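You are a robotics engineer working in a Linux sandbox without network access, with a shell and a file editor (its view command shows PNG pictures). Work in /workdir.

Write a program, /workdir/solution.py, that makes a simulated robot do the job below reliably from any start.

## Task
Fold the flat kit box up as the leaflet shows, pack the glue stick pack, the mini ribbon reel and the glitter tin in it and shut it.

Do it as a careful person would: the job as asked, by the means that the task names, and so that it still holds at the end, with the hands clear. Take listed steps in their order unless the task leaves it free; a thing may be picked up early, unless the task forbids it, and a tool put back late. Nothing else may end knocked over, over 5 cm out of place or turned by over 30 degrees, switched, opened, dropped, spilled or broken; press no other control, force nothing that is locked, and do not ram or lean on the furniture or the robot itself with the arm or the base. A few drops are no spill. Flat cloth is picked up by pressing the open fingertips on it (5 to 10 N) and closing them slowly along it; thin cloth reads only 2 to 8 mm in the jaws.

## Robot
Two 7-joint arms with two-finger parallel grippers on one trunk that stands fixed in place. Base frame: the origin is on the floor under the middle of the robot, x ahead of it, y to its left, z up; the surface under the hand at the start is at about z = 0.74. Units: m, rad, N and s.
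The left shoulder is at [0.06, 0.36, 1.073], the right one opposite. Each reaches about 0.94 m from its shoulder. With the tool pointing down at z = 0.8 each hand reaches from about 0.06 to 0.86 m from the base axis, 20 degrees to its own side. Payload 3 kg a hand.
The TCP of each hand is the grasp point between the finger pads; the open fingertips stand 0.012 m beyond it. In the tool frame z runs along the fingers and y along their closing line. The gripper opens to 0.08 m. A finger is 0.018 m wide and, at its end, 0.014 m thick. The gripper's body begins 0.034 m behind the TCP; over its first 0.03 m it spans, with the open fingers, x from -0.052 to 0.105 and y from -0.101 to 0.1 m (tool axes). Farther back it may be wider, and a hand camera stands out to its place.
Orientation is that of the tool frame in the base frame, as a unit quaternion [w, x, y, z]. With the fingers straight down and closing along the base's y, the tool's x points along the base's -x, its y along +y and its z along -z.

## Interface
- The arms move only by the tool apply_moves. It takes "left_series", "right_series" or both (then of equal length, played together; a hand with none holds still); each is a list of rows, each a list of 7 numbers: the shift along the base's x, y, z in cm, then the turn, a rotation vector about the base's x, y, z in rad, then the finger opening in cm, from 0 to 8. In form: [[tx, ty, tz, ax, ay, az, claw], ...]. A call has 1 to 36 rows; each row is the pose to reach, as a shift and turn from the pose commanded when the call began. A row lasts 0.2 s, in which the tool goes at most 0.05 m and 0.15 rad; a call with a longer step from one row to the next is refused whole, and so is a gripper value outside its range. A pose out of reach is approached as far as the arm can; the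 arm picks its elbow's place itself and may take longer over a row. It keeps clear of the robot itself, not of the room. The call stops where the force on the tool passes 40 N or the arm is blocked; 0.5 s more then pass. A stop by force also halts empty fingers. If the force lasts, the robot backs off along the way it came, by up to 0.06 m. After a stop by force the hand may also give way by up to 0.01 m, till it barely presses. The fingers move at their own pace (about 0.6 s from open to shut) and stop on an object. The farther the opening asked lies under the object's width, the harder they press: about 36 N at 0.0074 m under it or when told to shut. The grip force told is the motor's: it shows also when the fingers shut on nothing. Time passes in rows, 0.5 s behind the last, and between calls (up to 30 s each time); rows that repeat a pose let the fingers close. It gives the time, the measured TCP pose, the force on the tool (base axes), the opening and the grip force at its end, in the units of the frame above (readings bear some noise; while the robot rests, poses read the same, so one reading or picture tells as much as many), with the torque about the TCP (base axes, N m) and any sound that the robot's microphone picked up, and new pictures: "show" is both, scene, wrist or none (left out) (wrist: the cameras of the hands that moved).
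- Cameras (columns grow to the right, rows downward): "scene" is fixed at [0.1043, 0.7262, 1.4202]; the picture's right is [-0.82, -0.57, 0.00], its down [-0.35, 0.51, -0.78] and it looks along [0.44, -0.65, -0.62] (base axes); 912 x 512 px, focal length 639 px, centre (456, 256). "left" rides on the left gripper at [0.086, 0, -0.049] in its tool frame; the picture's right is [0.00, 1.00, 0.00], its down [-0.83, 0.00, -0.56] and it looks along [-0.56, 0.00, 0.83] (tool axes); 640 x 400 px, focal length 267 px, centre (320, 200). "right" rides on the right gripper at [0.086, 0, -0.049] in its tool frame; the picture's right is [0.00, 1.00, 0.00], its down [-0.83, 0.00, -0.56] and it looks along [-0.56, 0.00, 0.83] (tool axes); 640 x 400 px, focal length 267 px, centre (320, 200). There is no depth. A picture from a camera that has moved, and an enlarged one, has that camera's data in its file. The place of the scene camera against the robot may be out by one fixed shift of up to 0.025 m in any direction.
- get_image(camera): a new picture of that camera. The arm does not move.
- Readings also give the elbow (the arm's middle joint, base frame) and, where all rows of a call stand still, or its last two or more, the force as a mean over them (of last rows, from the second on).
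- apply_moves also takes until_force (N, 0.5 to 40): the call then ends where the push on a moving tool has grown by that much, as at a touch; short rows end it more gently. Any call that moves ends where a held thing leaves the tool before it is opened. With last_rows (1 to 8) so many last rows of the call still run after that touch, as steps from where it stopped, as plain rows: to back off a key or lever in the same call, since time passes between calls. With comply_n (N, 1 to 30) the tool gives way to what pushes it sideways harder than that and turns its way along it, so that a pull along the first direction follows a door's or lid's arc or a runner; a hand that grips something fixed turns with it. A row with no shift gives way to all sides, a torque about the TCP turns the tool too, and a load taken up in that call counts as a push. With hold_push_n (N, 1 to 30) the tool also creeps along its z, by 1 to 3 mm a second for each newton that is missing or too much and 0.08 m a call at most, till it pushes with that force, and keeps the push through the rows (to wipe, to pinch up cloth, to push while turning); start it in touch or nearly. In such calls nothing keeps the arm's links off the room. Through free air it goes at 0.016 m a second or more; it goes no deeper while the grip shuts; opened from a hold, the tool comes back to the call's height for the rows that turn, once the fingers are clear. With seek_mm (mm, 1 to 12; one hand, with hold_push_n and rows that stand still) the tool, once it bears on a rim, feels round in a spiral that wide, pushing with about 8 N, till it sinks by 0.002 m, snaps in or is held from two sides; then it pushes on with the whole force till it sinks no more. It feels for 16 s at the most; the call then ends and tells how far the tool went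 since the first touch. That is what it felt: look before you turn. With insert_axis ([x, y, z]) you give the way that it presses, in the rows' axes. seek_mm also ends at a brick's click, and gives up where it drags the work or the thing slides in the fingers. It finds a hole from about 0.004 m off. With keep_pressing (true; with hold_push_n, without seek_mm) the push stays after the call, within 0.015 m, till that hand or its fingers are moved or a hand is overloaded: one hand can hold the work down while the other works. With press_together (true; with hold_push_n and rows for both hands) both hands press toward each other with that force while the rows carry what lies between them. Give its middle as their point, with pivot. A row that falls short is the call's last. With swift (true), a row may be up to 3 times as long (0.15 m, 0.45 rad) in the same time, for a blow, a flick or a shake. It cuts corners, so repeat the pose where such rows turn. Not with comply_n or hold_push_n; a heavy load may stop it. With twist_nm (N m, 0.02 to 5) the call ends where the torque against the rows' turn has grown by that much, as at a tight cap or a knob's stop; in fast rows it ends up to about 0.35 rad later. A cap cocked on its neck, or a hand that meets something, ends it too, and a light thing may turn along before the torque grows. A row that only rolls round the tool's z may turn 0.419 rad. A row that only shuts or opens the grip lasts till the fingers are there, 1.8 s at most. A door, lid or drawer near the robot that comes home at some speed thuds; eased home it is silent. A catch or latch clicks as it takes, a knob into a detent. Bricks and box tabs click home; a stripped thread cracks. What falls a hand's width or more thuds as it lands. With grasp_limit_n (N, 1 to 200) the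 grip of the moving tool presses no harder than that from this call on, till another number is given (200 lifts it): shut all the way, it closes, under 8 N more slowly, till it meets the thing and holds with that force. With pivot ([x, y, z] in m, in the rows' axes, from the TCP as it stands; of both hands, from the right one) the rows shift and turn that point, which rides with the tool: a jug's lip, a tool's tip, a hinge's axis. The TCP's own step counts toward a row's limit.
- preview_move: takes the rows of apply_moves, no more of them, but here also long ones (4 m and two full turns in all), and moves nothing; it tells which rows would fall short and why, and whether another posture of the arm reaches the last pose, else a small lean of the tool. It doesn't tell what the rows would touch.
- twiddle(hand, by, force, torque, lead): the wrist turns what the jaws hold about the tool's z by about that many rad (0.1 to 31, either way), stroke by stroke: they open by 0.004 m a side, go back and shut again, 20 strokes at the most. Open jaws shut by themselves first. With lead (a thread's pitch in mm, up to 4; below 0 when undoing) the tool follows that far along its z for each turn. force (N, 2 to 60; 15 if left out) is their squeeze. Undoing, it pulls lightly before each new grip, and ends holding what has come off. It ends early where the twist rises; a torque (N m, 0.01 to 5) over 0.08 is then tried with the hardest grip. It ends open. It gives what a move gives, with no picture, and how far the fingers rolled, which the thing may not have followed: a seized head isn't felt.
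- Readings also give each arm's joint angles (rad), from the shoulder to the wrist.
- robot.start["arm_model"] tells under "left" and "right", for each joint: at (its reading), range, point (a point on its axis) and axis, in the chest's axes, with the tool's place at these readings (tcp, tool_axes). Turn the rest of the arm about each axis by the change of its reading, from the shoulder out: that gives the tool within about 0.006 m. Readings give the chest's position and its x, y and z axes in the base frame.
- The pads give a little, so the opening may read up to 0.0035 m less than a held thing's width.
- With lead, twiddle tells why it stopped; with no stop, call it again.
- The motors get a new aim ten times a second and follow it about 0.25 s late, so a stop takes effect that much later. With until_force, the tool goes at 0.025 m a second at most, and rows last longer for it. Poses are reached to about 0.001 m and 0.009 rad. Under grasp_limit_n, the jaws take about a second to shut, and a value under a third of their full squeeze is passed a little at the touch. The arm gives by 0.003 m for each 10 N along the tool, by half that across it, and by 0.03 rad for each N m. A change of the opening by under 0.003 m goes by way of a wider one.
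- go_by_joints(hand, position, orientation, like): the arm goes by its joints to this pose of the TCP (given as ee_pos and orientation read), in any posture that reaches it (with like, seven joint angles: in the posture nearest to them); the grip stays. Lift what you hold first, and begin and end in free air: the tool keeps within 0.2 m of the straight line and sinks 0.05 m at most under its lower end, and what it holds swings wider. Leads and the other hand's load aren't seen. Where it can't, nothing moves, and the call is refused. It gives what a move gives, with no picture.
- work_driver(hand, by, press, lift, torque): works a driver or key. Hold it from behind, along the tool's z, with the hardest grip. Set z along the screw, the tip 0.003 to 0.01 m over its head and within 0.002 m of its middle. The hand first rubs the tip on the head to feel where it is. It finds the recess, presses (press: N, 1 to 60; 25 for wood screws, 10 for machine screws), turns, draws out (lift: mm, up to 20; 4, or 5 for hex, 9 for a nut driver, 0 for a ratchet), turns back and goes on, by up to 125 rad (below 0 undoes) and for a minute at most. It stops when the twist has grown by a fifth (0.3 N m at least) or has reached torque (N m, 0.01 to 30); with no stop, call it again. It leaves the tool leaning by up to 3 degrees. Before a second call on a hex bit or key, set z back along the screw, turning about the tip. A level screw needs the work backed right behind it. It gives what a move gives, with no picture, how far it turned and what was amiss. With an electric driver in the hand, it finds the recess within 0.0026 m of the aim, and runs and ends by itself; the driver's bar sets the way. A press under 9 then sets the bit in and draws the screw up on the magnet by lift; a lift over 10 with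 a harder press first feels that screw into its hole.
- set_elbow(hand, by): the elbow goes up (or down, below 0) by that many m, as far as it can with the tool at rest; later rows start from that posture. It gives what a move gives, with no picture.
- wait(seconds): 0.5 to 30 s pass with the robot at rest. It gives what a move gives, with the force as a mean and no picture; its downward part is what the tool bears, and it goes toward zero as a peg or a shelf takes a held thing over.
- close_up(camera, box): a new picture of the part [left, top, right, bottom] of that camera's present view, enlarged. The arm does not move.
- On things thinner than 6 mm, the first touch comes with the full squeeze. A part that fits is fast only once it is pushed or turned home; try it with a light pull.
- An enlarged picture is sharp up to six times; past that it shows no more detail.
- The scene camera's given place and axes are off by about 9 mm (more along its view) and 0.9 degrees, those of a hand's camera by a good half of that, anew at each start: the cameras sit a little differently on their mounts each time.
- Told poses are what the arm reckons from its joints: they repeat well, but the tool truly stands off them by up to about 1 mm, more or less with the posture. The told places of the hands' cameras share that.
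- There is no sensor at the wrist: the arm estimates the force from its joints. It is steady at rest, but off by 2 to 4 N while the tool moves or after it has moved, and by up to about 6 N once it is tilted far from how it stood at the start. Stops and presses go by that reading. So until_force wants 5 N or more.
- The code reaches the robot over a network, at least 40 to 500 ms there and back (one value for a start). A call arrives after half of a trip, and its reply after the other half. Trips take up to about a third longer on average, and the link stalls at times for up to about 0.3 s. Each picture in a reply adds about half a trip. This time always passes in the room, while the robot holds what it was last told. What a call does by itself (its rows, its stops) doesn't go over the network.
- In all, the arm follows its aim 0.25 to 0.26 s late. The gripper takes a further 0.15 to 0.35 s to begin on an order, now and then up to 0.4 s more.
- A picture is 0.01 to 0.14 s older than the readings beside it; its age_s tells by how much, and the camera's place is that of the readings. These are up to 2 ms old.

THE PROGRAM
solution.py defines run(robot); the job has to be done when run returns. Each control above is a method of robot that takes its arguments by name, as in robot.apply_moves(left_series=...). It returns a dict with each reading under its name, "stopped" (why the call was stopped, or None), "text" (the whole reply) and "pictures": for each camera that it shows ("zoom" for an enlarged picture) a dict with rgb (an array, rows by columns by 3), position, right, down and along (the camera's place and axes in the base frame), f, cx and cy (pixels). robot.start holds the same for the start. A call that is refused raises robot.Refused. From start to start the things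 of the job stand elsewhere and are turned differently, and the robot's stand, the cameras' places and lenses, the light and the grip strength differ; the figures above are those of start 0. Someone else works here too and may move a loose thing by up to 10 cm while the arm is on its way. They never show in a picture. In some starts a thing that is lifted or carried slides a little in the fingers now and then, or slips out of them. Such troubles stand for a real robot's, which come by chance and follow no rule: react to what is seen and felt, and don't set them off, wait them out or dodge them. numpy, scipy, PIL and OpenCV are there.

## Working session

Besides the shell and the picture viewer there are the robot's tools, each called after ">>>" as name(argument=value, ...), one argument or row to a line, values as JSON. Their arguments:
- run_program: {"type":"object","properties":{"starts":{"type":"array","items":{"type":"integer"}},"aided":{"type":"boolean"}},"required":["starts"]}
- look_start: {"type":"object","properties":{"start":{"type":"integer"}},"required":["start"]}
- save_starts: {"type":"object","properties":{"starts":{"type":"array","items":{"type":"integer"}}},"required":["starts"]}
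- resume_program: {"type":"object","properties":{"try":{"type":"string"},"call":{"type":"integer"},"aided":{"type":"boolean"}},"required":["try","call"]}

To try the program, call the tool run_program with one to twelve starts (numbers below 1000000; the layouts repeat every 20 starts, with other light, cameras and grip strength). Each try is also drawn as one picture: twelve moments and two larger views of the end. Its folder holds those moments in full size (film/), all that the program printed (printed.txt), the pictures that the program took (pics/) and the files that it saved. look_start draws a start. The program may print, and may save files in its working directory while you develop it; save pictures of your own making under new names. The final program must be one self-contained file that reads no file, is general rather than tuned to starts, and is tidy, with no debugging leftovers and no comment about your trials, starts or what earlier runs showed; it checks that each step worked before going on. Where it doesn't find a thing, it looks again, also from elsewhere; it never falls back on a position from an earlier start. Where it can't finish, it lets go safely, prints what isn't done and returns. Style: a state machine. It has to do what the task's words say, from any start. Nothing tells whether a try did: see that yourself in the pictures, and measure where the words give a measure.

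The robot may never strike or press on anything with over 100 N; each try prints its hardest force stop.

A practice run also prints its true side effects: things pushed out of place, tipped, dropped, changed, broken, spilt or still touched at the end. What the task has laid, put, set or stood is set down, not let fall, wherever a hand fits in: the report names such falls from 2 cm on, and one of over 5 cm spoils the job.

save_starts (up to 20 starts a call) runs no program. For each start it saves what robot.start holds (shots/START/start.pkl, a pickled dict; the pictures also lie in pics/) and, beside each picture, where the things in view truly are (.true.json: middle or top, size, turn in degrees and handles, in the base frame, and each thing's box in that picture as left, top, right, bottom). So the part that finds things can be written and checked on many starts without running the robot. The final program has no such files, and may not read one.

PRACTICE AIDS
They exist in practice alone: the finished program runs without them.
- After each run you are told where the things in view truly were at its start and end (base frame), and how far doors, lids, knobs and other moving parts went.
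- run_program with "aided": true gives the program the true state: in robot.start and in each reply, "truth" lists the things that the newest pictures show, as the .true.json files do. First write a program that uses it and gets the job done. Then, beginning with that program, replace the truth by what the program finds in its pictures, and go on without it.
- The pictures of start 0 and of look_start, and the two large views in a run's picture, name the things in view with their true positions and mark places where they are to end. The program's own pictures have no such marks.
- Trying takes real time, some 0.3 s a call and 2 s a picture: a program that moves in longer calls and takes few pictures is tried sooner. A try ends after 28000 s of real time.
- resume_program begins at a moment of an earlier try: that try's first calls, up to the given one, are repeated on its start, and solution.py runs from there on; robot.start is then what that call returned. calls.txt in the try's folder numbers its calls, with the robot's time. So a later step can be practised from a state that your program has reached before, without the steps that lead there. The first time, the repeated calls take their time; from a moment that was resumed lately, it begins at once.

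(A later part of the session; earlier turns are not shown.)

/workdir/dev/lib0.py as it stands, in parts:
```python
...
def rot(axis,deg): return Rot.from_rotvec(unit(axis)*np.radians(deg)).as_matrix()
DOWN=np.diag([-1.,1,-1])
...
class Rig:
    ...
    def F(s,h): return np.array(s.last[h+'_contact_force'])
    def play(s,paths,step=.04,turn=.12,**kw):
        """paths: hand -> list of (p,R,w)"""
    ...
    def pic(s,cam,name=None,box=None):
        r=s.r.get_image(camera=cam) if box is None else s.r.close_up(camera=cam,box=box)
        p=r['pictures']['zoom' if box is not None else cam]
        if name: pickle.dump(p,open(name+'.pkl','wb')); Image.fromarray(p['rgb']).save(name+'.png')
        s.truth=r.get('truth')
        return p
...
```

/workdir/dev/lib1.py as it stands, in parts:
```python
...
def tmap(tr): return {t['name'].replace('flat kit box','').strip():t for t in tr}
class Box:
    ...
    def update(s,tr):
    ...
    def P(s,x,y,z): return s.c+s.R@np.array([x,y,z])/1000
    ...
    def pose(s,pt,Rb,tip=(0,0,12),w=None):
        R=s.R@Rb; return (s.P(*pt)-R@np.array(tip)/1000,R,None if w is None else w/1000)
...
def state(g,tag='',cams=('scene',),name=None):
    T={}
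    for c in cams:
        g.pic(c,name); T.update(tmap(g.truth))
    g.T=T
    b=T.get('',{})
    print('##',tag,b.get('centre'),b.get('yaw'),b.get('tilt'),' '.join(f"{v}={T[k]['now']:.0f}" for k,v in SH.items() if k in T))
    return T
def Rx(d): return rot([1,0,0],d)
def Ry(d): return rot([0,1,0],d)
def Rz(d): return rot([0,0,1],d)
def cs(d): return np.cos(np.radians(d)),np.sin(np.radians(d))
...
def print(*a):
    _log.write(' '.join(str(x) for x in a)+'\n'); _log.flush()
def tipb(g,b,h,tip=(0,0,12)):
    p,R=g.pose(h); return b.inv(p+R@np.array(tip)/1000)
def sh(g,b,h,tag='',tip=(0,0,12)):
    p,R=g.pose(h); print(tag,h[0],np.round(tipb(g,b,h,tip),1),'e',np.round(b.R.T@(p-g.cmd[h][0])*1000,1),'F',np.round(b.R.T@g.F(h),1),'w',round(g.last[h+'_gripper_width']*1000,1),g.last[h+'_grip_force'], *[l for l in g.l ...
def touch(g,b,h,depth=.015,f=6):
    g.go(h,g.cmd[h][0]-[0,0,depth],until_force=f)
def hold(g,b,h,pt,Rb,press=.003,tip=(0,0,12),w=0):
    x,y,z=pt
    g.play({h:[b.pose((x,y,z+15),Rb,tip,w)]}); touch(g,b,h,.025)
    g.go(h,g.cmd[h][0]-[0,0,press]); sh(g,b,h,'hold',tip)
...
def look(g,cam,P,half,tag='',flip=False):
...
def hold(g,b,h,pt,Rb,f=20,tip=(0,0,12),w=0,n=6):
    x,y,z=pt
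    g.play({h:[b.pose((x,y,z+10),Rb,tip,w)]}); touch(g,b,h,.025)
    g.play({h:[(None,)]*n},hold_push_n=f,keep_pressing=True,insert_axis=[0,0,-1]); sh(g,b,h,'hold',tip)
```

```bash
cd /workdir; cat > dev/p5.py <<'EOF'
def main(robot):
    g=Rig(robot); g.cmd['left'][2]=.08; g.cmd['right'][2]=.08
    g.pic('scene'); T=g.truth; g.pic('right'); b=Box(T+g.truth)
    tip=(0,40,12); Y=-25
    R=Rx(10)@Ry(-3.0)@Rz(90)@DOWN
    L=lambda t: look(g,'right',b.P(-90,Y,20),.07,t,True)
    g.play({'right':[b.pose((-140,Y,40),R,tip),b.pose((-140,Y,10),R,tip),b.pose((-115,Y,12),R,tip),b.pose((-100,Y,20),R,tip)]},step=.01); sh(g,b,'right','push',tip); L('push')
    R=Rx(10)@Rz(90)@DOWN
    g.play({'right':[b.pose((-86.5,Y,22),R,w=20),(None,None,0),(None,)]},step=.01); sh(g,b,'right','pinch'); L('pinch')
    g.play({'left':[(g.cmd['left'][0]+[0,0,.03],),b.pose((0,200,200),Rz(-90)@DOWN)]})
    def at(a,w):
        c,s=cs(a); return b.pose((-86.5-20.5*c,Y,1.5+20.5*s),Ry(a-90)@R,w=w)
    for a in (90,105,115,125):
        g.play({'right':[at(x,0) for x in np.linspace(90,a,5)]+[(None,)]}); sh(g,b,'right',a); L(a)
        g.play({'right':[at(90,0),at(90,60),(None,),(None,)]}); L('rel')
        g.play({'right':[at(90,0),(None,)]})
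    g.play({'right':[at(90,60),(None,),(None,)]}); 
    for k in range(2):
        robot.wait(seconds=30); state(g,'wait',('right',))
EOF
cat dev/lib0.py dev/lib1.py dev/p5.py > solution.py; tail -3 runs/020_start1/calls.txt
```

```text
46 49.1 s close_up
47 51.0 s apply_moves
48 51.2 s close_up
```

>>> resume_program(
  try="020_start1",
  call=48,
  aided=true,
)

```text
start 1: the program ran to its end; ended at 158 s after 32 calls; force stops 0; side effects: none; picture: runs/021_start1/film.png
truly, at the start (base frame, m): flat kit box middle [0.463, 0.198, 0.741], turned -1.0 degrees; glue stick pack middle [0.617, -0.156, 0.752], turned 163.0 degrees; flat kit box inside top [0.463, 0.2, 0.743], turned -1.0 degrees; mini ribbon reel middle [0.581, -0.303, 0.753], turned 174.0 degrees; glitter tin middle [0.567, -0.217, 0.753], turned 149.0 degrees; box leaflet middle [0.797, 0.219, 0.873], turned -96.0 degrees; order tray middle [0.59, -0.226, 0.746], turned 159.0 degrees; flat kit box right side middle [0.572, 0.197, 0.741], turned to 0.0 degrees (shut 90.0, open 0.0); flat kit box right back ear middle [0.572, 0.301, 0.741], turned to 0.0 degrees (shut 90.0, open 0.0); flat kit box right front ear middle [0.57, 0.091, 0.741], turned to -0.0 degrees (shut 90.0, open 0.0); flat kit box back wall middle [0.464, 0.303, 0.741], turned to -0.0 degrees (shut 90.0, open 0.0); flat kit box front wall middle [0.461, 0.094, 0.741], turned to -0.0 degrees (shut 90.0, open 0.0); flat kit box right lid wing middle [0.564, 0.404, 0.741], turned to 0.0 degrees (shut 90.0, open 0.0); flat kit box wall top middle [0.461, 0.068, 0.741], turned to -0.0 degrees (shut 90.0, open 0.0); flat kit box inner wall middle [0.461, 0.043, 0.741], turned to -0.0 degrees (shut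 90.0, open 0.0); purple t-shirt middle [0.832, -0.255, 0.776], its own corners (two of the hem, then the upper outer ends) [[0.832, -0.175, 0.742], [0.843, -0.248, 0.742], [0.74, -0.302, 0.741], [0.915, -0.2, 0.741]], the middle of its top edge [0.819, -0.337, 0.745], 19% lying open
truly, at the end (base frame, m): flat kit box middle [0.468, 0.198, 0.741], turned 0.0 degrees; glue stick pack middle [0.617, -0.156, 0.752], turned 163.0 degrees; flat kit box inside top [0.468, 0.2, 0.743], turned 0.0 degrees; flat kit box left side middle [0.373, 0.198, 0.763], turned to 68.6 degrees (shut 90.0, open 0.0); flat kit box left front ear middle [0.374, 0.091, 0.762], turned to -0.0 degrees (shut 90.0, open 0.0); flat kit box front wall middle [0.468, 0.094, 0.742], turned to 0.3 degrees (shut 90.0, open 0.0); flat kit box left back ear middle [0.373, 0.302, 0.762], turned to 0.1 degrees (shut 90.0, open 0.0); flat kit box back wall middle [0.467, 0.303, 0.742], turned to 0.0 degrees (shut 90.0, open 0.0); flat kit box right side middle [0.577, 0.199, 0.742], turned to 0.4 degrees (shut 90.0, open 0.0); flat kit box lid middle [0.467, 0.402, 0.742], turned to -0.0 degrees (shut 90.0, open 0.0); flat kit box right front ear middle [0.577, 0.092, 0.742], turned to 0.1 degrees (shut 90.0, open 0.0); flat kit box left lid wing middle [0.368, 0.404, 0.742], turned to 0.1 degrees (shut 90.0, open 0.0); flat kit box lid flap middle [0.466, 0.496, 0.742], turned to 0.0 degrees (shut 90.0, open 0.0); flat kit box right lid wing middle [0.566, 0.405, 0.742], turned to 0.3 degrees (shut 90.0, open 0.0); flat kit box right back ear middle [0.576, 0.303, 0.742], turned to 0.2 degrees (shut 90.0, open 0.0); box leaflet middle [0.797, 0.219, 0.873], turned -96.0 degrees
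truly, parts that move: flat kit box right side turns from 90 (shut) to 0 (open) degrees: 0 at the start, 0 to 0.5 on the way, 0.4 at the end; flat kit box right back ear turns from 90 (shut) to 0 (open) degrees: 0 at the start, 0 to 0.2 on the way, 0.2 at the end; flat kit box right front ear turns from 90 (shut) to 0 (open) degrees: -0 at the start, -0 to 0.1 on the way, 0.1 at the end; flat kit box back wall turns from 90 (shut) to 0 (open) degrees: -0 at the start, -0 to 0.2 on the way, 0 at the end; flat kit box front wall turns from 90 (shut) to 0 (open) degrees: -0 at the start, -0 to 0.4 on the way, 0.3 at the end; flat kit box right lid wing turns from 90 (shut) to 0 (open) degrees: 0 at the start, 0 to 0.3 on the way, 0.3 at the end; flat kit box wall top turns from 90 (shut) to 0 (open) degrees: -0 at the start, -0 to -0 on the way, -0 at the end; flat kit box inner wall turns from 90 (shut) to 0 (open) degrees: -0 at the start, -0 to -0 on the way, -0 at the end
```

```bash
cd /workdir; cut -c1-130 $(dev/last)log.txt
```

```text
push r [-102.5  -24.4   23.2] e [-2.3  0.8  2.4] F [-3.8 -0.2  1.4] w 80.0 0.0
## push [0.469, 0.2, 0.741] 0.0 0 L=67 R=0 lf=-0 rf=-0 lb=0 rb=0 F=0 B=0 Lid=-0 lw=0 rw=-0 fl=0
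pinch r [-91.9 -24.4  20.4] e [-5.6  0.6 -1.6] F [-12.1  -0.8   0.5] w 7.3 39.4
## pinch [0.47, 0.201, 0.741] 1.0 0 L=73 R=0 lf=-0 rf=-0 lb=0 rb=0 F=0 B=0 Lid=-0 lw=0 rw=-0 fl=0
90 r [-86.3 -24.9  22.6] e [0.1 0.1 0.6] F [-1.1  0.   0.3] w 2.6 38.8
## 90 [0.468, 0.2, 0.742] 0.0 0 L=89 R=0 lf=-0 rf=-0 lb=0 rb=0 F=0 B=0 Lid=-0 lw=0 rw=0 fl=0
## rel [0.48, 0.201, 0.742] 2.0 0 L=50 R=0 lf=-0 rf=-0 lb=0 rb=0 F=-0 B=0 Lid=0 lw=0 rw=0 fl=0
105 r [-73.8 -22.8  31.7] e [ 7.1  2.1 10.5] F [ 4.4  3.1 18.9] w 2.3 39.6
## 105 [0.474, 0.198, 0.741] 0.0 0 L=102 R=0 lf=-0 rf=-0 lb=0 rb=0 F=0 B=0 Lid=-0 lw=0 rw=0 fl=0
## rel [0.475, 0.198, 0.741] 0.0 0 L=55 R=0 lf=-0 rf=-0 lb=0 rb=0 F=0 B=0 Lid=-0 lw=0 rw=0 fl=0
115 r [-72.6 -23.1  28.5] e [5.1 1.9 8.4] F [ 1.9  1.5 16.4] w 2.3 39.4
## 115 [0.47, 0.199, 0.741] 0.0 0 L=113 R=0 lf=-0 rf=0 lb=0 rb=0 F=0 B=0 Lid=-0 lw=0 rw=0 fl=0
## rel [0.471, 0.199, 0.741] 0.0 0 L=62 R=0 lf=-0 rf=0 lb=0 rb=0 F=0 B=0 Lid=-0 lw=0 rw=0 fl=0
125 r [-74.5 -24.4  20.3] e [0.1 0.6 2.1] F [-4.3  1.4  6.6] w 2.6 38.6
## 125 [0.467, 0.199, 0.741] 1.0 0 L=124 R=0 lf=-0 rf=0 lb=0 rb=0 F=0 B=0 Lid=-0 lw=0 rw=0 fl=0
## rel [0.469, 0.199, 0.741] 0.0 0 L=69 R=0 lf=-0 rf=0 lb=0 rb=0 F=0 B=0 Lid=-0 lw=0 rw=0 fl=0
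## wait [0.468, 0.198, 0.741] 0.0 0 L=69 R=0 lf=-0 rf=0 lb=0 rb=0 F=0 B=0 Lid=-0 lw=0 rw=0 fl=0
## wait [0.468, 0.198, 0.741] 0.0 0 L=69 R=0 lf=-0 rf=0 lb=0 rb=0 F=0 B=0 Lid=-0 lw=0 rw=0 fl=0
```

```bash
cd /workdir; cat > dev/p6.py <<'EOF'
def main(robot):
    g=Rig(robot); g.cmd['left'][2]=.08; g.cmd['right'][2]=.06
    g.pic('scene'); T=g.truth; g.pic('right'); b=Box(T+g.truth)
    Y=-25
    L=lambda t: look(g,'right',b.P(-70,Y,20),.07,t,True)
    R=Rx(10)@Rz(90)@DOWN
    def at(a,w,r=28):
        c,s=cs(a); return b.pose((-86.5-r*c,Y,1.5+r*s),Ry(a-90)@R,w=w)
    g.play({'right':[at(70,60),at(70,0),(None,),(None,),at(120,0),(None,)]}); sh(g,b,'right',120); L(120)
    robot.wait(seconds=30);robot.wait(seconds=30); sh(g,b,'right',120)
    g.play({'right':[at(75,0),at(75,60),(None,),(None,)]}); L('rel')
    g.play({'right':[at(70,0),(None,),(None,),at(120,0),(None,)]})
    for k in range(3): g.play({'right':[at(70,0),at(120,0),(None,)]})
    g.play({'right':[at(75,0),at(75,60),(None,),(None,)]}); L('rel2')
    g.play({'right':[b.pose((-90,Y,70),R,w=60)]})
    Rl=Rx(-35)@Rz(-90)@DOWN
    g.play({'left':[b.pose((40,35,60),Rl,w=40)]})
    hold(g,b,'left',(40,35,9),Rl,20,w=40)
    tip=(0,0,12)
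    for z in (18,12,8,5):
        g.play({'right':[b.pose((-120,Y,70),R,w=0),b.pose((-120,Y,36),R),b.pose((-75,Y,33),R),b.pose((-58,Y,z+3),R),(None,),(None,)]},step=.015); sh(g,b,'right',z); L(z)
        g.play({'right':[b.pose((-70,Y,70),R),(None,),(None,)]}); L('rel')
    g.play({'right':[b.pose((-60,Y,70),R,w=0),b.pose((-60,Y,25),R),b.pose((-100,Y,25),R),b.pose((-118,Y,6),R),(None,),(None,)]},step=.015); sh(g,b,'right','open'); L('open')
    g.play({'right':[b.pose((-125,Y,70),R),(None,),(None,)]}); L('rel')
EOF
cat dev/lib0.py dev/lib1.py dev/p6.py > solution.py; tail -3 runs/021_start1/calls.txt
```

```text
78 127.3 s get_image
79 158.1 s wait
80 158.3 s get_image
```

>>> resume_program(
  try="021_start1",
  call=76,
  aided=true,
)

```text
start 1: the program ran to its end; ended at 228 s after 39 calls; force stops 2, the hardest at 44 N; side effects: kit box is still touched; picture: runs/022_start1/film.png
truly, at the start (base frame, m): flat kit box middle [0.463, 0.198, 0.741], turned -1.0 degrees; glue stick pack middle [0.617, -0.156, 0.752], turned 163.0 degrees; flat kit box inside top [0.463, 0.2, 0.743], turned -1.0 degrees; mini ribbon reel middle [0.581, -0.303, 0.753], turned 174.0 degrees; glitter tin middle [0.567, -0.217, 0.753], turned 149.0 degrees; box leaflet middle [0.797, 0.219, 0.873], turned -96.0 degrees; order tray middle [0.59, -0.226, 0.746], turned 159.0 degrees; flat kit box right side middle [0.572, 0.197, 0.741], turned to 0.0 degrees (shut 90.0, open 0.0); flat kit box right back ear middle [0.572, 0.301, 0.741], turned to 0.0 degrees (shut 90.0, open 0.0); flat kit box right front ear middle [0.57, 0.091, 0.741], turned to -0.0 degrees (shut 90.0, open 0.0); flat kit box back wall middle [0.464, 0.303, 0.741], turned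 to -0.0 degrees (shut 90.0, open 0.0); flat kit box front wall middle [0.461, 0.094, 0.741], turned to -0.0 degrees (shut 90.0, open 0.0); flat kit box right lid wing middle [0.564, 0.404, 0.741], turned to 0.0 degrees (shut 90.0, open 0.0); flat kit box wall top middle [0.461, 0.068, 0.741], turned to -0.0 degrees (shut 90.0, open 0.0); flat kit box inner wall middle [0.461, 0.043, 0.741], turned to -0.0 degrees (shut 90.0, open 0.0); purple t-shirt middle [0.832, -0.255, 0.776], its own corners (two of the hem, then the upper outer ends) [[0.832, -0.175, 0.742], [0.843, -0.248, 0.742], [0.74, -0.302, 0.741], [0.915, -0.2, 0.741]], the middle of its top edge [0.819, -0.337, 0.745], 19% lying open
truly, at the end (base frame, m): flat kit box middle [0.5, 0.209, 0.741], turned 11.0 degrees; glue stick pack middle [0.617, -0.156, 0.752], turned 163.0 degrees; flat kit box inside top [0.499, 0.21, 0.743], turned 11.0 degrees; glitter tin middle [0.567, -0.217, 0.753], turned 149.0 degrees; flat kit box back wall middle [0.479, 0.311, 0.742], turned to 0.1 degrees (shut 90.0, open 0.0); flat kit box left side middle [0.408, 0.19, 0.763], turned to 72.5 degrees (shut 90.0, open 0.0); flat kit box right side middle [0.607, 0.23, 0.742], turned to 0.5 degrees (shut 90.0, open 0.0); flat kit box right back ear middle [0.586, 0.332, 0.742], turned to 0.3 degrees (shut 90.0, open 0.0); flat kit box left front ear middle [0.426, 0.085, 0.762], turned to -6.2 degrees (shut 90.0, open 0.0); flat kit box left back ear middle [0.385, 0.291, 0.762], turned to -6.2 degrees (shut 90.0, open 0.0); flat kit box front wall middle [0.52, 0.106, 0.742], turned to 0.5 degrees (shut 90.0, open 0.0); flat kit box wall top middle [0.525, 0.081, 0.742], turned to -0.1 degrees (shut 90.0, open 0.0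); flat kit box right front ear middle [0.627, 0.125, 0.742], turned to 0.5 degrees (shut 90.0, open 0.0); flat kit box lid middle [0.459, 0.408, 0.742], turned to -0.1 degrees (shut 90.0, open 0.0); flat kit box inner wall middle [0.53, 0.056, 0.742], turned to -0.0 degrees (shut 90.0, open 0.0); flat kit box right lid wing middle [0.556, 0.43, 0.742], turned to 0.3 degrees (shut 90.0, open 0.0)
truly, parts that move: flat kit box right side turns from 90 (shut) to 0 (open) degrees: 0 at the start, 0 to 0.5 on the way, 0.5 at the end; flat kit box right back ear turns from 90 (shut) to 0 (open) degrees: 0 at the start, 0 to 0.3 on the way, 0.3 at the end; flat kit box right front ear turns from 90 (shut) to 0 (open) degrees: -0 at the start, -0 to 0.5 on the way, 0.5 at the end; flat kit box back wall turns from 90 (shut) to 0 (open) degrees: -0 at the start, -0.4 to 0.2 on the way, 0.1 at the end; flat kit box front wall turns from 90 (shut) to 0 (open) degrees: -0 at the start, -0 to 1.1 on the way, 0.5 at the end; flat kit box right lid wing turns from 90 (shut) to 0 (open) degrees: 0 at the start, 0 to 0.4 on the way, 0.3 at the end; flat kit box wall top turns from 90 (shut) to 0 (open) degrees: -0 at the start, -0.1 to -0 on the way, -0.1 at the end; flat kit box inner wall turns from 90 (shut) to 0 (open) degrees: -0 at the start, -0 to -0 on the way, -0 at the end
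```

```bash
cd /workdir; cut -c1-110 $(dev/last)log.txt
```

```text
120 r [-72.3 -25.6  26.1] e [ 0.2 -0.7  0.3] F [-1.3 -0.4  1.4] w 2.6 38.7
## 120 [0.468, 0.199, 0.742] 0.0 0 L=120 R=0 lf=-0 rf=0 lb=0 rb=0 F=0 T=0 I=0 B=-0 Lid=0 lw=0
120 r [-72.3 -25.6  26.1] e [ 0.2 -0.7  0.3] F [-1.3 -0.4  1.4] w 2.6 38.7
## rel [0.467, 0.199, 0.742] 0.0 0 L=69 R=0 lf=-0 rf=0 lb=0 F=0 T=0 I=0 B=-0 Lid=0 lw=0 fl=0
## rel2 [0.468, 0.198, 0.742] 0.0 0 L=69 R=0 lf=-0 rf=0 lb=0 F=0 T=0 I=0 B=-0 Lid=0 lw=0 fl=0
hold l [40.1 34.4  7.9] e [0. 0. 0.] F [-2.1 -0.6 19.1] w 39.9 0.0
18 r [-61.4 -23.3  25.1] e [-3.4  1.6  4.1] F [-10.7   2.6  10.7] w 0.0 30.7
## 18 [0.474, 0.198, 0.741] 2.0 0 L=144 R=0 lf=-20 rf=0 lb=-20 rb=0 F=1 T=-0 I=-0 B=0 Lid=-0 rw=0
## rel [0.474, 0.198, 0.741] 2.0 0 L=78 R=0 lf=-6 rf=0 lb=-6 rb=0 F=1 T=-0 I=-0 B=0 Lid=-0 rw=0
NOTE ['stopped in row 15 (left hand): the force on the tool passed its limit at 40 N (the readings are from af
12 r [-62.1 -23.3  23.7] e [0. 0. 0.] F [-0.8  0.1  7.8] w 0.0 30.6
## 12 [0.477, 0.2, 0.741] 3.0 0 L=142 R=0 lf=-18 rf=0 lb=-18 rb=0 F=1 T=-0 I=-0 B=0 Lid=-0 rw=0
## rel [0.486, 0.201, 0.741] 5.0 0 L=81 R=0 lf=-6 rf=0 lb=-6 rb=0 F=1 T=-0 I=-0 B=0 Lid=-0 rw=0
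8 r [-60.4 -23.6  14. ] e [-2.4  1.4  3. ] F [-5.7  0.1 15.2] w 0.0 29.7
## 8 [0.497, 0.209, 0.741] 10.0 0 L=115 R=0 lf=-6 rf=0 lb=-6 rb=0 F=0 T=-0 I=-0 B=0 Lid=-0 rw=0
## rel [0.498, 0.209, 0.741] 11.0 0 L=81 R=0 lf=-6 rf=0 lb=-6 rb=0 F=0 T=-0 I=-0 B=0 Lid=-0 rw=0
5 r [-60.8 -24.9  10.7] e [-2.8  0.   2.7] F [-7.3 -2.2 15.2] w 0.0 29.6
## 5 [0.498, 0.209, 0.741] 11.0 0 L=111 R=0 lf=-6 rf=0 lb=-6 rb=0 F=0 T=-0 I=-0 B=0 Lid=-0 rw=0
## rel [0.499, 0.208, 0.741] 11.0 0 L=81 R=0 lf=-6 rf=0 lb=-6 rb=0 F=0 T=-0 I=-0 B=0 Lid=-0 rw=0
NOTE ['stopped in row 6 (right hand): the force on the tool passed its limit at 44 N (the readings are from af
open r [-56.1 -23.2  48.3] e [0. 0. 0.] F [-0.6 -1.8 10.7] w 0.0 0.0
## open [0.499, 0.209, 0.741] 11.0 0 L=83 R=0 lf=-6 rf=0 lb=-6 rb=0 F=0 T=-0 I=-0 B=0 Lid=-0 rw=0
## rel [0.5, 0.209, 0.741] 11.0 0 L=72 R=0 lf=-6 rf=0 lb=-6 rb=0 F=0 T=-0 I=-0 B=0 Lid=-0 rw=0
```

```bash
cd /workdir; cat > dev/p7.py <<'EOF'
def main(robot):
    global STRICT
    STRICT=False
    g=Rig(robot); b=Box(robot.start['truth'])
    g.play({'right':[(np.array([.4,-.45,1.05]),)]})
    B=Rz(-90)@DOWN
    def probe(tag,R,z,pt=(0,0)):
        g.play({'left':[(g.cmd['left'][0]+[0,0,.04],),b.pose((*pt,z+30),R,w=0),b.pose((*pt,z),R,w=0)]})
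        touch(g,b,'left',z/1000+.005,5); p,Rr=g.pose('left')
        print(tag,np.round(tipb(g,b,'left'),1),'up in tool',np.round(Rr[2],3),'T',g.last['left_wrist_torque'],g.F('left'))
    probe('0',B,20)
    for a,z in((20,25),(30,30),(35,35),(40,45),(50,65),(60,85)): probe(f'cam{a}',Rx(-a)@B,z,(0,-40))
    probe('0',DOWN,20)
    for a,z in((20,25),(28,35),(35,45),(45,65),(60,90)): probe(f'tilt{a}',Rx(-a)@DOWN,z,(0,-40))
    B=Rz(90)@DOWN
    probe('0',B,20)
    for a,z in((40,35),(50,45),(60,55),(70,70)): probe(f'back{a}',Rx(-a)@B,z,(0,-40))
EOF
cat dev/lib0.py dev/lib1.py dev/p7.py > solution.py
```

```text
(no output)
```

>>> run_program(
  starts=[1],
  aided=true,
)

```text
start 1: the program ran to its end; ended at 77 s after 37 calls; force stops 2, the hardest at 40 N; side effects: kit box is still touched; picture: runs/023_start1/film.png
truly, at the start (base frame, m): flat kit box middle [0.463, 0.198, 0.741], turned -1.0 degrees; glue stick pack middle [0.617, -0.156, 0.752], turned 163.0 degrees; flat kit box inside top [0.463, 0.2, 0.743], turned -1.0 degrees; mini ribbon reel middle [0.581, -0.303, 0.753], turned 174.0 degrees; glitter tin middle [0.567, -0.217, 0.753], turned 149.0 degrees; box leaflet middle [0.797, 0.219, 0.873], turned -96.0 degrees; order tray middle [0.59, -0.226, 0.746], turned 159.0 degrees; flat kit box right side middle [0.572, 0.197, 0.741], turned to 0.0 degrees (shut 90.0, open 0.0); flat kit box right back ear middle [0.572, 0.301, 0.741], turned to 0.0 degrees (shut 90.0, open 0.0); flat kit box right front ear middle [0.57, 0.091, 0.741], turned to -0.0 degrees (shut 90.0, open 0.0); flat kit box back wall middle [0.464, 0.303, 0.741], turned to -0.0 degrees (shut 90.0, open 0.0); flat kit box front wall middle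 [0.461, 0.094, 0.741], turned to -0.0 degrees (shut 90.0, open 0.0); flat kit box right lid wing middle [0.564, 0.404, 0.741], turned to 0.0 degrees (shut 90.0, open 0.0); flat kit box wall top middle [0.461, 0.068, 0.741], turned to -0.0 degrees (shut 90.0, open 0.0); flat kit box inner wall middle [0.461, 0.043, 0.741], turned to -0.0 degrees (shut 90.0, open 0.0); purple t-shirt middle [0.832, -0.255, 0.776], its own corners (two of the hem, then the upper outer ends) [[0.832, -0.175, 0.742], [0.843, -0.248, 0.742], [0.74, -0.302, 0.741], [0.915, -0.2, 0.741]], the middle of its top edge [0.819, -0.337, 0.745], 19% lying open
truly, at the end (base frame, m): flat kit box middle [0.462, 0.2, 0.741], turned -1.0 degrees; glue stick pack middle [0.617, -0.156, 0.752], turned 163.0 degrees; mini ribbon reel middle [0.581, -0.303, 0.753], turned 174.0 degrees; glitter tin middle [0.567, -0.217, 0.753], turned 149.0 degrees; flat kit box front wall middle [0.461, 0.096, 0.742], turned to 0.0 degrees (shut 90.0, open 0.0); flat kit box wall top middle [0.461, 0.07, 0.742], turned to -0.0 degrees (shut 90.0, open 0.0); flat kit box right side middle [0.571, 0.199, 0.742], turned to 0.1 degrees (shut 90.0, open 0.0); flat kit box left side middle [0.353, 0.201, 0.742], turned to 0.1 degrees (shut 90.0, open 0.0); flat kit box inner wall middle [0.461, 0.044, 0.742], turned to -0.0 degrees (shut 90.0, open 0.0); flat kit box right front ear middle [0.57, 0.092, 0.742], turned to 0.0 degrees (shut 90.0, open 0.0); flat kit box left front ear middle [0.352, 0.094, 0.742], turned to 0.0 degrees (shut 90.0, open 0.0); flat kit box back wall middle [0.463, 0.304, 0.742], turned to 0.0 degrees (shut 90.0, open 0.0); flat kit box right back ear middle [0.572, 0.303, 0.742], turned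 to 0.1 degrees (shut 90.0, open 0.0); flat kit box left back ear middle [0.354, 0.305, 0.742], turned to 0.1 degrees (shut 90.0, open 0.0); flat kit box lid middle [0.464, 0.403, 0.742], turned to -0.0 degrees (shut 90.0, open 0.0); flat kit box right lid wing middle [0.563, 0.405, 0.742], turned to 0.0 degrees (shut 90.0, open 0.0)
truly, parts that move: flat kit box right side turns from 90 (shut) to 0 (open) degrees: 0 at the start, 0 to 0.1 on the way, 0.1 at the end; flat kit box right back ear turns from 90 (shut) to 0 (open) degrees: 0 at the start, 0 to 0.1 on the way, 0.1 at the end; flat kit box right front ear turns from 90 (shut) to 0 (open) degrees: -0 at the start, -0 to -0 on the way, 0 at the end; flat kit box back wall turns from 90 (shut) to 0 (open) degrees: -0 at the start, -0 to 0.2 on the way, 0 at the end; flat kit box front wall turns from 90 (shut) to 0 (open) degrees: -0 at the start, -0 to -0 on the way, 0 at the end; flat kit box right lid wing turns from 90 (shut) to 0 (open) degrees: 0 at the start, 0 to 0 on the way, 0 at the end; flat kit box wall top turns from 90 (shut) to 0 (open) degrees: -0 at the start, -0 to -0 on the way, -0 at the end; flat kit box inner wall turns from 90 (shut) to 0 (open) degrees: -0 at the start, -0 to -0 on the way, -0 at the end
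```

```bash
cd /workdir; cut -c1-170 $(dev/last)log.txt
```

```text
NOTE ['stopped in row 1 (left hand): the force on the tool passed its limit at 40 N (the readings are from after the stop); the commanded pose is now the measured one']
0 [-0.1 -0.1  3.5] up in tool [-0.    -0.003 -1.   ] T [0.02, -0.17, -0.09] [ 0.1 -0.3 -0.7]
NOTE ['stopped in row 1 (left hand): the force on the tool passed its limit at 40 N (the readings are from after the stop); the commanded pose is now the measured one']
cam20 [ -0.6 -39.9   6.3] up in tool [-0.34   0.001 -0.94 ] T [-0.07, -0.2, -0.01] [ 0.5 -0.4  0.3]
cam30 [  0.6 -40.2   7.6] up in tool [-0.497  0.003 -0.868] T [-0.19, -0.07, -0.13] [-0.3  0.  -0.6]
cam35 [  0.4 -40.3   8.2] up in tool [-0.575 -0.003 -0.818] T [-0.2, 0.02, -0.03] [1.3 0.2 1.1]
cam40 [ -0.5 -40.1  17.6] up in tool [-0.643  0.002 -0.766] T [-0.23, 0.15, -0.08] [ 1.8 -0.4  1. ]
cam50 [  0.2 -39.9  36.8] up in tool [-0.766 -0.001 -0.643] T [-0.38, -0.2, -0.21] [ 1.   0.9 -0.8]
cam60 [ -0.5 -40.4  56.5] up in tool [-0.865  0.002 -0.501] T [0.01, 0.12, -0.11] [1.3 1.9 1.7]
0 [0.7 0.9 3.4] up in tool [-0.002 -0.002 -1.   ] T [0.09, -0.07, -0.07] [-0.1 -1.8  1.7]
tilt20 [ -1.2 -39.6   8.1] up in tool [ 0.    -0.341 -0.94 ] T [-0.07, -0.28, -0.1] [-0.5 -0.2  1.7]
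tilt28 [  0.6 -39.    9.9] up in tool [ 0.    -0.468 -0.884] T [-0.3, 0.0, -0.17] [1.2 1.6 1.6]
tilt35 [  0.3 -40.8  18.6] up in tool [-0.    -0.574 -0.819] T [-0.17, -0.22, -0.1] [ 0.  -0.2  0.2]
tilt45 [  0.  -40.4  36.5] up in tool [-0.    -0.709 -0.705] T [-0.22, -0.03, -0.15] [ 1.3 -1.  -0.1]
tilt60 [ -0.3 -39.7  62.2] up in tool [ 0.001 -0.864 -0.504] T [0.21, -0.09, -0.01] [1.4 2.5 2.7]
0 [ 0.  -0.3  3.4] up in tool [-0.001 -0.007 -1.   ] T [0.01, -0.03, 0.0] [ 0.5 -0.5  1.8]
back40 [  0.5 -39.1   8.9] up in tool [ 0.641  0.004 -0.768] T [-0.2, -0.03, 0.06] [1.5 1.3 0.1]
back50 [  0.1 -39.7  10.2] up in tool [ 0.767 -0.004 -0.641] T [-0.09, -0.16, -0.16] [0.3 0.3 1.8]
back60 [ -0.8 -40.3  19.3] up in tool [ 0.865  0.005 -0.501] T [-0.12, -0.02, 0.06] [-0.8  1.   0.6]
back70 [  0.7 -40.4  32.5] up in tool [ 0.939  0.001 -0.344] T [-0.34, 0.02, 0.17] [ 0.3  0.5 -0.2]
```

```bash
cd /workdir; cat > dev/lib2.py <<'EOF'
Z=np.array([0,0,1.]); X=np.array([1.,0,0]); Y=np.array([0,1.,0])
def tip_to(d,a): return rot(np.cross(Z,d),a)
def tool(cam,lean=0,toward=None,tilt=0):
    cam=np.asarray(cam,float); R=tip_to(cam,lean)@np.column_stack([cam,np.cross(-Z,cam),-Z])
    return R if toward is None else tip_to(toward,tilt)@R
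def touch(g,b,h,depth=.015,f=6,d=(0,0,-1)):
    g.play({h:[(g.cmd[h][0]+b.R@np.array(d)*depth,)]},step=.002,until_force=f)
    return g.last['stopped'] is not None
def st(g,tag,cams=('scene',)):
    return state(g,tag,cams)
def getbox(g,cams=('left','right','scene')):
    T=[]
    for c in cams: g.pic(c); T+=g.truth
    return Box(T)
class Panel:
    def __init__(s,o,u,L): s.o=np.array([*o,1.5]); s.u=np.array([*u,0.]); s.L=L
    def at(s,a,r,along=(0,0,0)):
        c,sn=cs(a); return s.o+np.asarray(along,float)+r*(c*s.u+sn*Z)
NEAR=Panel((-86.5,0),(-1,0),45); FAR=Panel((86.5,0),(1,0),45)
def lift(g,b,h,pn,along,cam,lean,name,push=10,top=95,zt=None):
    R=tool(cam,lean,pn.u,2.7); sg=np.sign(R[:,1]@pn.u); tip=(8.5,40*sg,12)
    o=pn.o*[1,1,0]+along
    P=lambda r,z,w=80: b.pose(o+r*pn.u+z*Z,R,tip,w)
    g.play({h:[P(pn.L+6,60),P(pn.L+6,6)]}); touch(g,b,h,.010); sh(g,b,h,'table',tip)
    z0=tipb(g,b,h,tip)[2]+.1
    g.play({h:[P(pn.L+6,z0)]}); touch(g,b,h,.016,6,-pn.u); sh(g,b,h,'edge',tip)
    e=(tipb(g,b,h,tip)-o)@pn.u; o=o+(e-pn.L)*pn.u; L=pn.L
    g.play({h:[P(L-push,z0),(None,)]},step=.004); sh(g,b,h,'push',tip)
    g.play({h:[P((L-push)*cs(a)[0],z0+L*cs(a)[1]-push*cs(a)[1]*.3) for a in (5,10,15,20,25,30,35)]}); sh(g,b,h,'s1',tip)
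    g.play({h:[P(L+6,z0+20),P(L+6,z0)]}); st(g,'rel1',(h,))
    A=(10,20,30,40,50,60,70,80,88,top)
    g.play({h:[P(L-4,z0),P(L-8,z0)]+[P((L+np.interp(a,(10,30,50,70),(-8,-6,-3,-1)))*cs(a)[0]+1.5*cs(a)[1],max(z0,L*cs(a)[1]-3)) for a in A]},step=.008); sh(g,b,h,'s2',tip); st(g,'s2',(h,))
    return o
def pinch_pose(b,pn,a,r,along,cam,lean,w=None):
    return b.pose(pn.at(a,r,along),tool(cam,lean,pn.u,90-a),(8.5,0,12),w)
def hold(g,b,h,pt,Rb,f=20,tip=(8.5,0,12),w=0,n=6):
    x,y,z=pt
    g.play({h:[b.pose((x,y,z+50),Rb,tip,w),b.pose((x,y,z+5),Rb,tip,w)]}); touch(g,b,h,.012)
    g.play({h:[(None,)]*n},hold_push_n=f,keep_pressing=True,insert_axis=[0,0,-1]); sh(g,b,h,'hold',tip)
def up(g,h,d=.06,w=None): g.play({h:[(g.cmd[h][0]+[0,0,d],None,w)]})
def take(g,b,h,pn,along,cam,lean,r=28):
    R=tool(cam,lean); sg=np.sign(R[:,1]@pn.u)
    g.play({h:[b.pose(pn.at(90,r,along),R,(8.5,40*sg,12),80),b.pose(pn.at(90,r,along),R,(8.5,10*sg,12),20),pinch_pose(b,pn,90,r,along,cam,lean,0),(None,),(None,)]},step=.01); sh(g,b,h,'pinch')
EOF
cat > dev/p8.py <<'EOF'
def main(robot):
    g=Rig(robot); b=Box(robot.start['truth'])
    hold(g,b,'left',(25,15,3),tool(Y,30),26,w=80)
    g.play({'right':[b.pose((-100,-180,150),tool(-Y,20),w=80)]})
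    al=-30*Y
    lift(g,b,'right',NEAR,al,-Y,20,'left side')
    take(g,b,'right',NEAR,al,-Y,20)
    g.play({'left':[(g.cmd['left'][0]+[0,0.02,.04],),b.pose((50,200,150),tool(Y,20))]})
    b=getbox(g)
    g.play({'right':[pinch_pose(b,NEAR,a,28,al,-Y,20) for a in (90,100,110,118,123)]+[(None,)]}); sh(g,b,'right','over'); print(g.last['right_wrist_torque']); st(g,'over',('right',))
    g.play({'right':[pinch_pose(b,NEAR,90,28,al,-Y,20),(None,)]}); print(g.last['right_wrist_torque'])
    b.c=b.c+[-.03,0,0]
    g.play({'right':[pinch_pose(b,NEAR,90,28,al,-Y,20),(None,)]},step=.02)
    b=getbox(g); sh(g,b,'right','moved')
    al=15*Y
    lift(g,b,'left',FAR,al,Y,20,'right side')
    take(g,b,'left',FAR,al,Y,20)
    g.play({'left':[pinch_pose(b,FAR,a,28,al,Y,20) for a in (90,100,110,118,123)]+[(None,)]}); sh(g,b,'left','over'); st(g,'over',('left',))
    g.play({'left':[pinch_pose(b,FAR,80,28,al,Y,20),(None,None,.04)]}); up(g,'left'); st(g,'end',('left','scene'))
EOF
cat > dev/mk <<'EOF'
#!/bin/sh
cd /workdir; cat dev/lib0.py dev/lib1.py dev/lib2.py "$@" > solution.py; python3 -m py_compile solution.py
EOF
chmod +x dev/mk; dev/mk dev/p8.py
```

```text
(no output)
```

>>> run_program(
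  starts=[1],
  aided=true,
)

```text
start 1: the program ran to its end; ended at 66 s after 43 calls; force stops 0; side effects: none; picture: runs/024_start1/film.png
truly, at the start (base frame, m): flat kit box middle [0.463, 0.198, 0.741], turned -1.0 degrees; glue stick pack middle [0.617, -0.156, 0.752], turned 163.0 degrees; flat kit box inside top [0.463, 0.2, 0.743], turned -1.0 degrees; mini ribbon reel middle [0.581, -0.303, 0.753], turned 174.0 degrees; glitter tin middle [0.567, -0.217, 0.753], turned 149.0 degrees; box leaflet middle [0.797, 0.219, 0.873], turned -96.0 degrees; order tray middle [0.59, -0.226, 0.746], turned 159.0 degrees; flat kit box right side middle [0.572, 0.197, 0.741], turned to 0.0 degrees (shut 90.0, open 0.0); flat kit box right back ear middle [0.572, 0.301, 0.741], turned to 0.0 degrees (shut 90.0, open 0.0); flat kit box right front ear middle [0.57, 0.091, 0.741], turned to -0.0 degrees (shut 90.0, open 0.0); flat kit box back wall middle [0.464, 0.303, 0.741], turned to -0.0 degrees (shut 90.0, open 0.0); flat kit box front wall middle [0.461, 0.094, 0.741], turned to -0.0 degrees (shut 90.0, open 0.0); flat kit box right lid wing middle [0.564, 0.404, 0.741], turned to 0.0 degrees (shut 90.0, open 0.0); flat kit box wall top middle [0.461, 0.068, 0.741], turned to -0.0 degrees (shut 90.0, open 0.0); flat kit box inner wall middle [0.461, 0.043, 0.741], turned to -0.0 degrees (shut 90.0, open 0.0); purple t-shirt middle [0.832, -0.255, 0.776], its own corners (two of the hem, then the upper outer ends) [[0.832, -0.175, 0.742], [0.843, -0.248, 0.742], [0.74, -0.302, 0.741], [0.915, -0.2, 0.741]], the middle of its top edge [0.819, -0.337, 0.745], 19% lying open
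truly, at the end (base frame, m): flat kit box middle [0.457, 0.201, 0.742], turned -1.0 degrees; glue stick pack middle [0.617, -0.156, 0.752], turned 163.0 degrees; flat kit box inside top [0.457, 0.202, 0.743], turned -1.0 degrees; mini ribbon reel middle [0.581, -0.303, 0.753], turned 174.0 degrees; glitter tin middle [0.567, -0.217, 0.753], turned 149.0 degrees; flat kit box left side middle [0.348, 0.203, 0.742], turned to 0.1 degrees (shut 90.0, open 0.0); flat kit box left front ear middle [0.346, 0.096, 0.742], turned to 0.0 degrees (shut 90.0, open 0.0); flat kit box right side middle [0.566, 0.199, 0.742], turned to -0.0 degrees (shut 90.0, open 0.0); flat kit box right back ear middle [0.568, 0.302, 0.742], turned to 0.1 degrees (shut 90.0, open 0.0); flat kit box front wall middle [0.455, 0.096, 0.742], turned to 0.0 degrees (shut 90.0, open 0.0); flat kit box wall top middle [0.455, 0.071, 0.742], turned to -0.0 degrees (shut 90.0, open 0.0); flat kit box right front ear middle [0.564, 0.092, 0.742], turned to 0.0 degrees (shut 90.0, open 0.0); flat kit box back wall middle [0.459, 0.305, 0.742], turned to -0.0 degrees (shut 90.0, open 0.0); flat kit box inner wall middle [0.454, 0.045, 0.742], turned to -0.0 degrees (shut 90.0, open 0.0); flat kit box right lid wing middle [0.561, 0.405, 0.742], turned to 0.0 degrees (shut 90.0, open 0.0); box leaflet middle [0.797, 0.219, 0.873], turned -96.0 degrees
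truly, parts that move: flat kit box right side turns from 90 (shut) to 0 (open) degrees: 0 at the start, 0 to 0.1 on the way, -0 at the end; flat kit box right back ear turns from 90 (shut) to 0 (open) degrees: 0 at the start, 0 to 0.1 on the way, 0.1 at the end; flat kit box right front ear turns from 90 (shut) to 0 (open) degrees: -0 at the start, -0 to -0 on the way, 0 at the end; flat kit box back wall turns from 90 (shut) to 0 (open) degrees: -0 at the start, -0 to 0.1 on the way, -0 at the end; flat kit box front wall turns from 90 (shut) to 0 (open) degrees: -0 at the start, -0 to -0 on the way, 0 at the end; flat kit box right lid wing turns from 90 (shut) to 0 (open) degrees: 0 at the start, 0 to 0 on the way, 0 at the end; flat kit box wall top turns from 90 (shut) to 0 (open) degrees: -0 at the start, -0 to -0 on the way, -0 at the end; flat kit box inner wall turns from 90 (shut) to 0 (open) degrees: -0 at the start, -0 to -0 on the way, -0 at the end
```

```bash
cd /workdir; cut -c1-150 $(dev/last)log.txt
```

```text
hold l [24.7 14.9  2.9] e [0. 0. 0.] F [-3.7 -1.1 26.7] w 80.0 0.0
table r [-137.8  -29.5    1.9] e [0. 0. 0.] F [-0.7  0.1  2.4] w 80.0 0.1
edge r [-133.4  -30.7    1.8] e [0. 0. 0.] F [ 0.2 -0.3  2. ] w 80.0 0.1
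push r [-127.9  -29.9    1.7] e [-4.5  0.4 -0.6] F [-12.   -1.8   3.3] w 80.0 0.1
s1 r [-116.5  -30.1   25.7] e [ 0.5 -0.2 -0.3] F [ 0.5 -0.4  1.1] w 80.0 0.0
## rel1 [0.465, 0.199, 0.741] 0.0 0 L=0 R=0 lf=0 rf=-0 lb=0 rb=0 F=0 T=-0 I=-0 B=0 Lid=-0
s2 r [-84.9 -30.3  40.6] e [ 1.1 -0.4 -1.1] F [-0.5 -0.5  2.2] w 80.0 0.1
## s2 [0.465, 0.199, 0.741] 0.0 0 L=0 R=0 lf=0 rf=-0 lb=0 rb=0 F=0 T=-0 I=-0 B=0 Lid=-0
pinch r [-85.3 -22.1  31.4] e [ 1.2 -0.1 -1. ] F [ 0.4 -0.2  0.9] w 0.0 26.8
over r [-68.7 -22.5  26.5] e [ 1.  -0.5 -1. ] F [-2.4  0.6  2.6] w 0.0 27.8
[-0.18, -0.33, -0.1]
## over [0.465, 0.2, 0.741] 0.0 0 L=0 R=0 lf=0 lb=0 F=0 T=-0 I=-0 B=0 Lid=-0 rw=0 fl=0
[-0.23, -0.21, -0.03]
moved r [-115.6  -21.    32.6] e [0.8 1.1 0.2] F [-0.9 -0.4  0.9] w 0.0 27.1
table l [138.4  13.9   0.8] e [0. 0. 0.] F [-1.3 -0.7  2.5] w 79.8 0.0
edge l [134.9  16.3   1.2] e [0. 0. 0.] F [ 2.1 -0.7 -0.2] w 80.0 0.1
push l [126.   15.2   1. ] e [ 1.2 -0.1  0.2] F [3.2 0.7 2.1] w 80.0 0.0
s1 l [118.7  14.4  23.6] e [ 0.3 -0.9 -1. ] F [0.8 0.1 0. ] w 80.0 0.0
## rel1 [0.457, 0.201, 0.742] -1.0 0 L=0 R=-0 lf=0 rf=0 lb=0 rb=0 F=0 T=-0 I=-0 B=-0 rw=0
s2 l [87.3 15.  40.5] e [-0.1 -0.2 -1. ] F [ 1.2  1.3 -0.2] w 80.0 0.0
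## s2 [0.457, 0.201, 0.742] -1.0 0 L=0 R=-0 lf=0 rf=0 lb=0 rb=0 F=0 T=-0 I=-0 B=-0 Lid=0
pinch l [86.9  6.4 31.1] e [ 0.5 -0.5 -1.3] F [ 0.1 -0.5 -0.1] w 0.0 29.2
over l [70.   6.2 26.7] e [ 0.4 -0.8 -0.7] F [ 1.1 -1.2 -0.4] w 0.0 28.6
## over [0.457, 0.201, 0.742] -1.0 0 L=0 R=-0 lf=0 rf=0 lb=0 rb=0 F=0 T=-0 I=-0 B=-0 Lid=0 rw=0
## end [0.457, 0.201, 0.742] -1.0 0 L=0 R=-0 lf=0 rf=0 lb=0 rb=0 F=0 T=-0 I=-0 B=-0 rw=0
```

```bash
cd /workdir; cat > dev/p9.py <<'EOF'
def main(robot):
    g=Rig(robot); b=Box(robot.start['truth'])
    hold(g,b,'left',(25,15,3),tool(Y,30),26,w=80)
    g.play({'right':[b.pose((-100,-180,150),tool(-Y,20),w=80)]})
    h='right'; pn=NEAR; L=45
    def trial(tag,R,tip,w,dz,push,y=-30):
        nonlocal b
        o=pn.o*[1,1,0]+y*Y
        P=lambda r,z: b.pose(o+r*pn.u+z*Z,R,tip,w)
        g.play({h:[P(L+8,25),P(L+8,5)]}); g.pic(h); b.update(g.truth); touch(g,b,h,.010)
        z0=tipb(g,b,h,tip)[2]
        g.play({h:[P(L+3,z0+.3),P(L-3,z0+.3),P(L-5,z0+dz),P(L-push,z0+dz),(None,)]},step=.004); sh(g,b,h,tag+f' z0={z0:.1f}',tip)
        A=(0,3,6,9,12,12,12)
        Q=[P((L-push)*cs(a)[0],z0+dz*(a<1)+L*cs(a)[1]) for a in A]
        g.play({h:Q}); sh(g,b,h,'   up',tip); g.pic(h); print('   L',tmap(g.truth)['left side']['now'])
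        g.play({h:[P(L-push+2,z0+6),P(L+8,z0+6),P(L+8,25)]})
    for lean,dz,push in((10,0,11),(10,-1.2,11),(20,-1.2,11)):
        R=tool(-Y,lean,pn.u,2.7); trial(f'pad {lean} {dz} {push}',R,(8.5,40*np.sign(R[:,1]@pn.u),12),80,dz,push)
    for lean,dz,push,w in((0,-.5,11,40),(-2,-.5,11,40),(-2,-.5,7,40),(-5,-.5,11,0)):
        R=tool(-X,lean); trial(f'xface {lean} {dz} {push} {w}',R,(-9,0,12),w,dz,push,-15)
EOF
dev/mk dev/p9.py
```

```text
(no output)
```

>>> run_program(
  starts=[1],
  aided=true,
)

```text
start 1: the program ran to its end; ended at 70 s after 44 calls; force stops 1, the hardest at 40 N; side effects: kit box is still touched; picture: runs/025_start1/film.png
truly, at the start (base frame, m): flat kit box middle [0.463, 0.198, 0.741], turned -1.0 degrees; glue stick pack middle [0.617, -0.156, 0.752], turned 163.0 degrees; flat kit box inside top [0.463, 0.2, 0.743], turned -1.0 degrees; mini ribbon reel middle [0.581, -0.303, 0.753], turned 174.0 degrees; glitter tin middle [0.567, -0.217, 0.753], turned 149.0 degrees; box leaflet middle [0.797, 0.219, 0.873], turned -96.0 degrees; order tray middle [0.59, -0.226, 0.746], turned 159.0 degrees; flat kit box right side middle [0.572, 0.197, 0.741], turned to 0.0 degrees (shut 90.0, open 0.0); flat kit box right back ear middle [0.572, 0.301, 0.741], turned to 0.0 degrees (shut 90.0, open 0.0); flat kit box right front ear middle [0.57, 0.091, 0.741], turned to -0.0 degrees (shut 90.0, open 0.0); flat kit box back wall middle [0.464, 0.303, 0.741], turned to -0.0 degrees (shut 90.0, open 0.0); flat kit box front wall middle [0.461, 0.094, 0.741], turned to -0.0 degrees (shut 90.0, open 0.0); flat kit box right lid wing middle [0.564, 0.404, 0.741], turned to 0.0 degrees (shut 90.0, open 0.0);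 flat kit box wall top middle [0.461, 0.068, 0.741], turned to -0.0 degrees (shut 90.0, open 0.0); flat kit box inner wall middle [0.461, 0.043, 0.741], turned to -0.0 degrees (shut 90.0, open 0.0); purple t-shirt middle [0.832, -0.255, 0.776], its own corners (two of the hem, then the upper outer ends) [[0.832, -0.175, 0.742], [0.843, -0.248, 0.742], [0.74, -0.302, 0.741], [0.915, -0.2, 0.741]], the middle of its top edge [0.819, -0.337, 0.745], 19% lying open
truly, at the end (base frame, m): flat kit box middle [0.516, 0.207, 0.741], turned 6.0 degrees; glue stick pack middle [0.617, -0.156, 0.752], turned 163.0 degrees; flat kit box left side middle [0.407, 0.195, 0.742], turned to 0.4 degrees (shut 90.0, open 0.0); flat kit box left front ear middle [0.42, 0.089, 0.742], turned to 0.0 degrees (shut 90.0, open 0.0); flat kit box back wall middle [0.504, 0.311, 0.741], turned to 0.0 degrees (shut 90.0, open 0.0); flat kit box front wall middle [0.528, 0.104, 0.742], turned to 0.0 degrees (shut 90.0, open 0.0); flat kit box left back ear middle [0.396, 0.298, 0.742], turned to 0.2 degrees (shut 90.0, open 0.0); flat kit box right side middle [0.624, 0.22, 0.742], turned to 0.1 degrees (shut 90.0, open 0.0); flat kit box wall top middle [0.53, 0.078, 0.742], turned to -0.0 degrees (shut 90.0, open 0.0); flat kit box right back ear middle [0.612, 0.323, 0.742], turned to 0.1 degrees (shut 90.0, open 0.0); flat kit box inner wall middle [0.533, 0.053, 0.742], turned to -0.0 degrees (shut 90.0, open 0.0); flat kit box right front ear middle [0.636, 0.114, 0.742], turned to -0.0 degrees (shut 90.0, open 0.0); flat kit box lid middle [0.493, 0.409, 0.741], turned to -0.0 degrees (shut 90.0, open 0.0); flat kit box left lid wing middle [0.394, 0.401, 0.742], turned to 0.0 degrees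 (shut 90.0, open 0.0); flat kit box right lid wing middle [0.591, 0.423, 0.742], turned to 0.0 degrees (shut 90.0, open 0.0); flat kit box lid flap middle [0.482, 0.503, 0.741], turned to 0.0 degrees (shut 90.0, open 0.0)
truly, parts that move: flat kit box right side turns from 90 (shut) to 0 (open) degrees: 0 at the start, 0 to 0.1 on the way, 0.1 at the end; flat kit box right back ear turns from 90 (shut) to 0 (open) degrees: 0 at the start, 0 to 0.2 on the way, 0.1 at the end; flat kit box right front ear turns from 90 (shut) to 0 (open) degrees: -0 at the start, -0 to -0 on the way, -0 at the end; flat kit box back wall turns from 90 (shut) to 0 (open) degrees: -0 at the start, -0 to 0.1 on the way, 0 at the end; flat kit box front wall turns from 90 (shut) to 0 (open) degrees: -0 at the start, -0 to -0 on the way, 0 at the end; flat kit box right lid wing turns from 90 (shut) to 0 (open) degrees: 0 at the start, 0 to 0 on the way, 0 at the end; flat kit box wall top turns from 90 (shut) to 0 (open) degrees: -0 at the start, -0 to -0 on the way, -0 at the end; flat kit box inner wall turns from 90 (shut) to 0 (open) degrees: -0 at the start, -0 to -0 on the way, -0 at the end
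```

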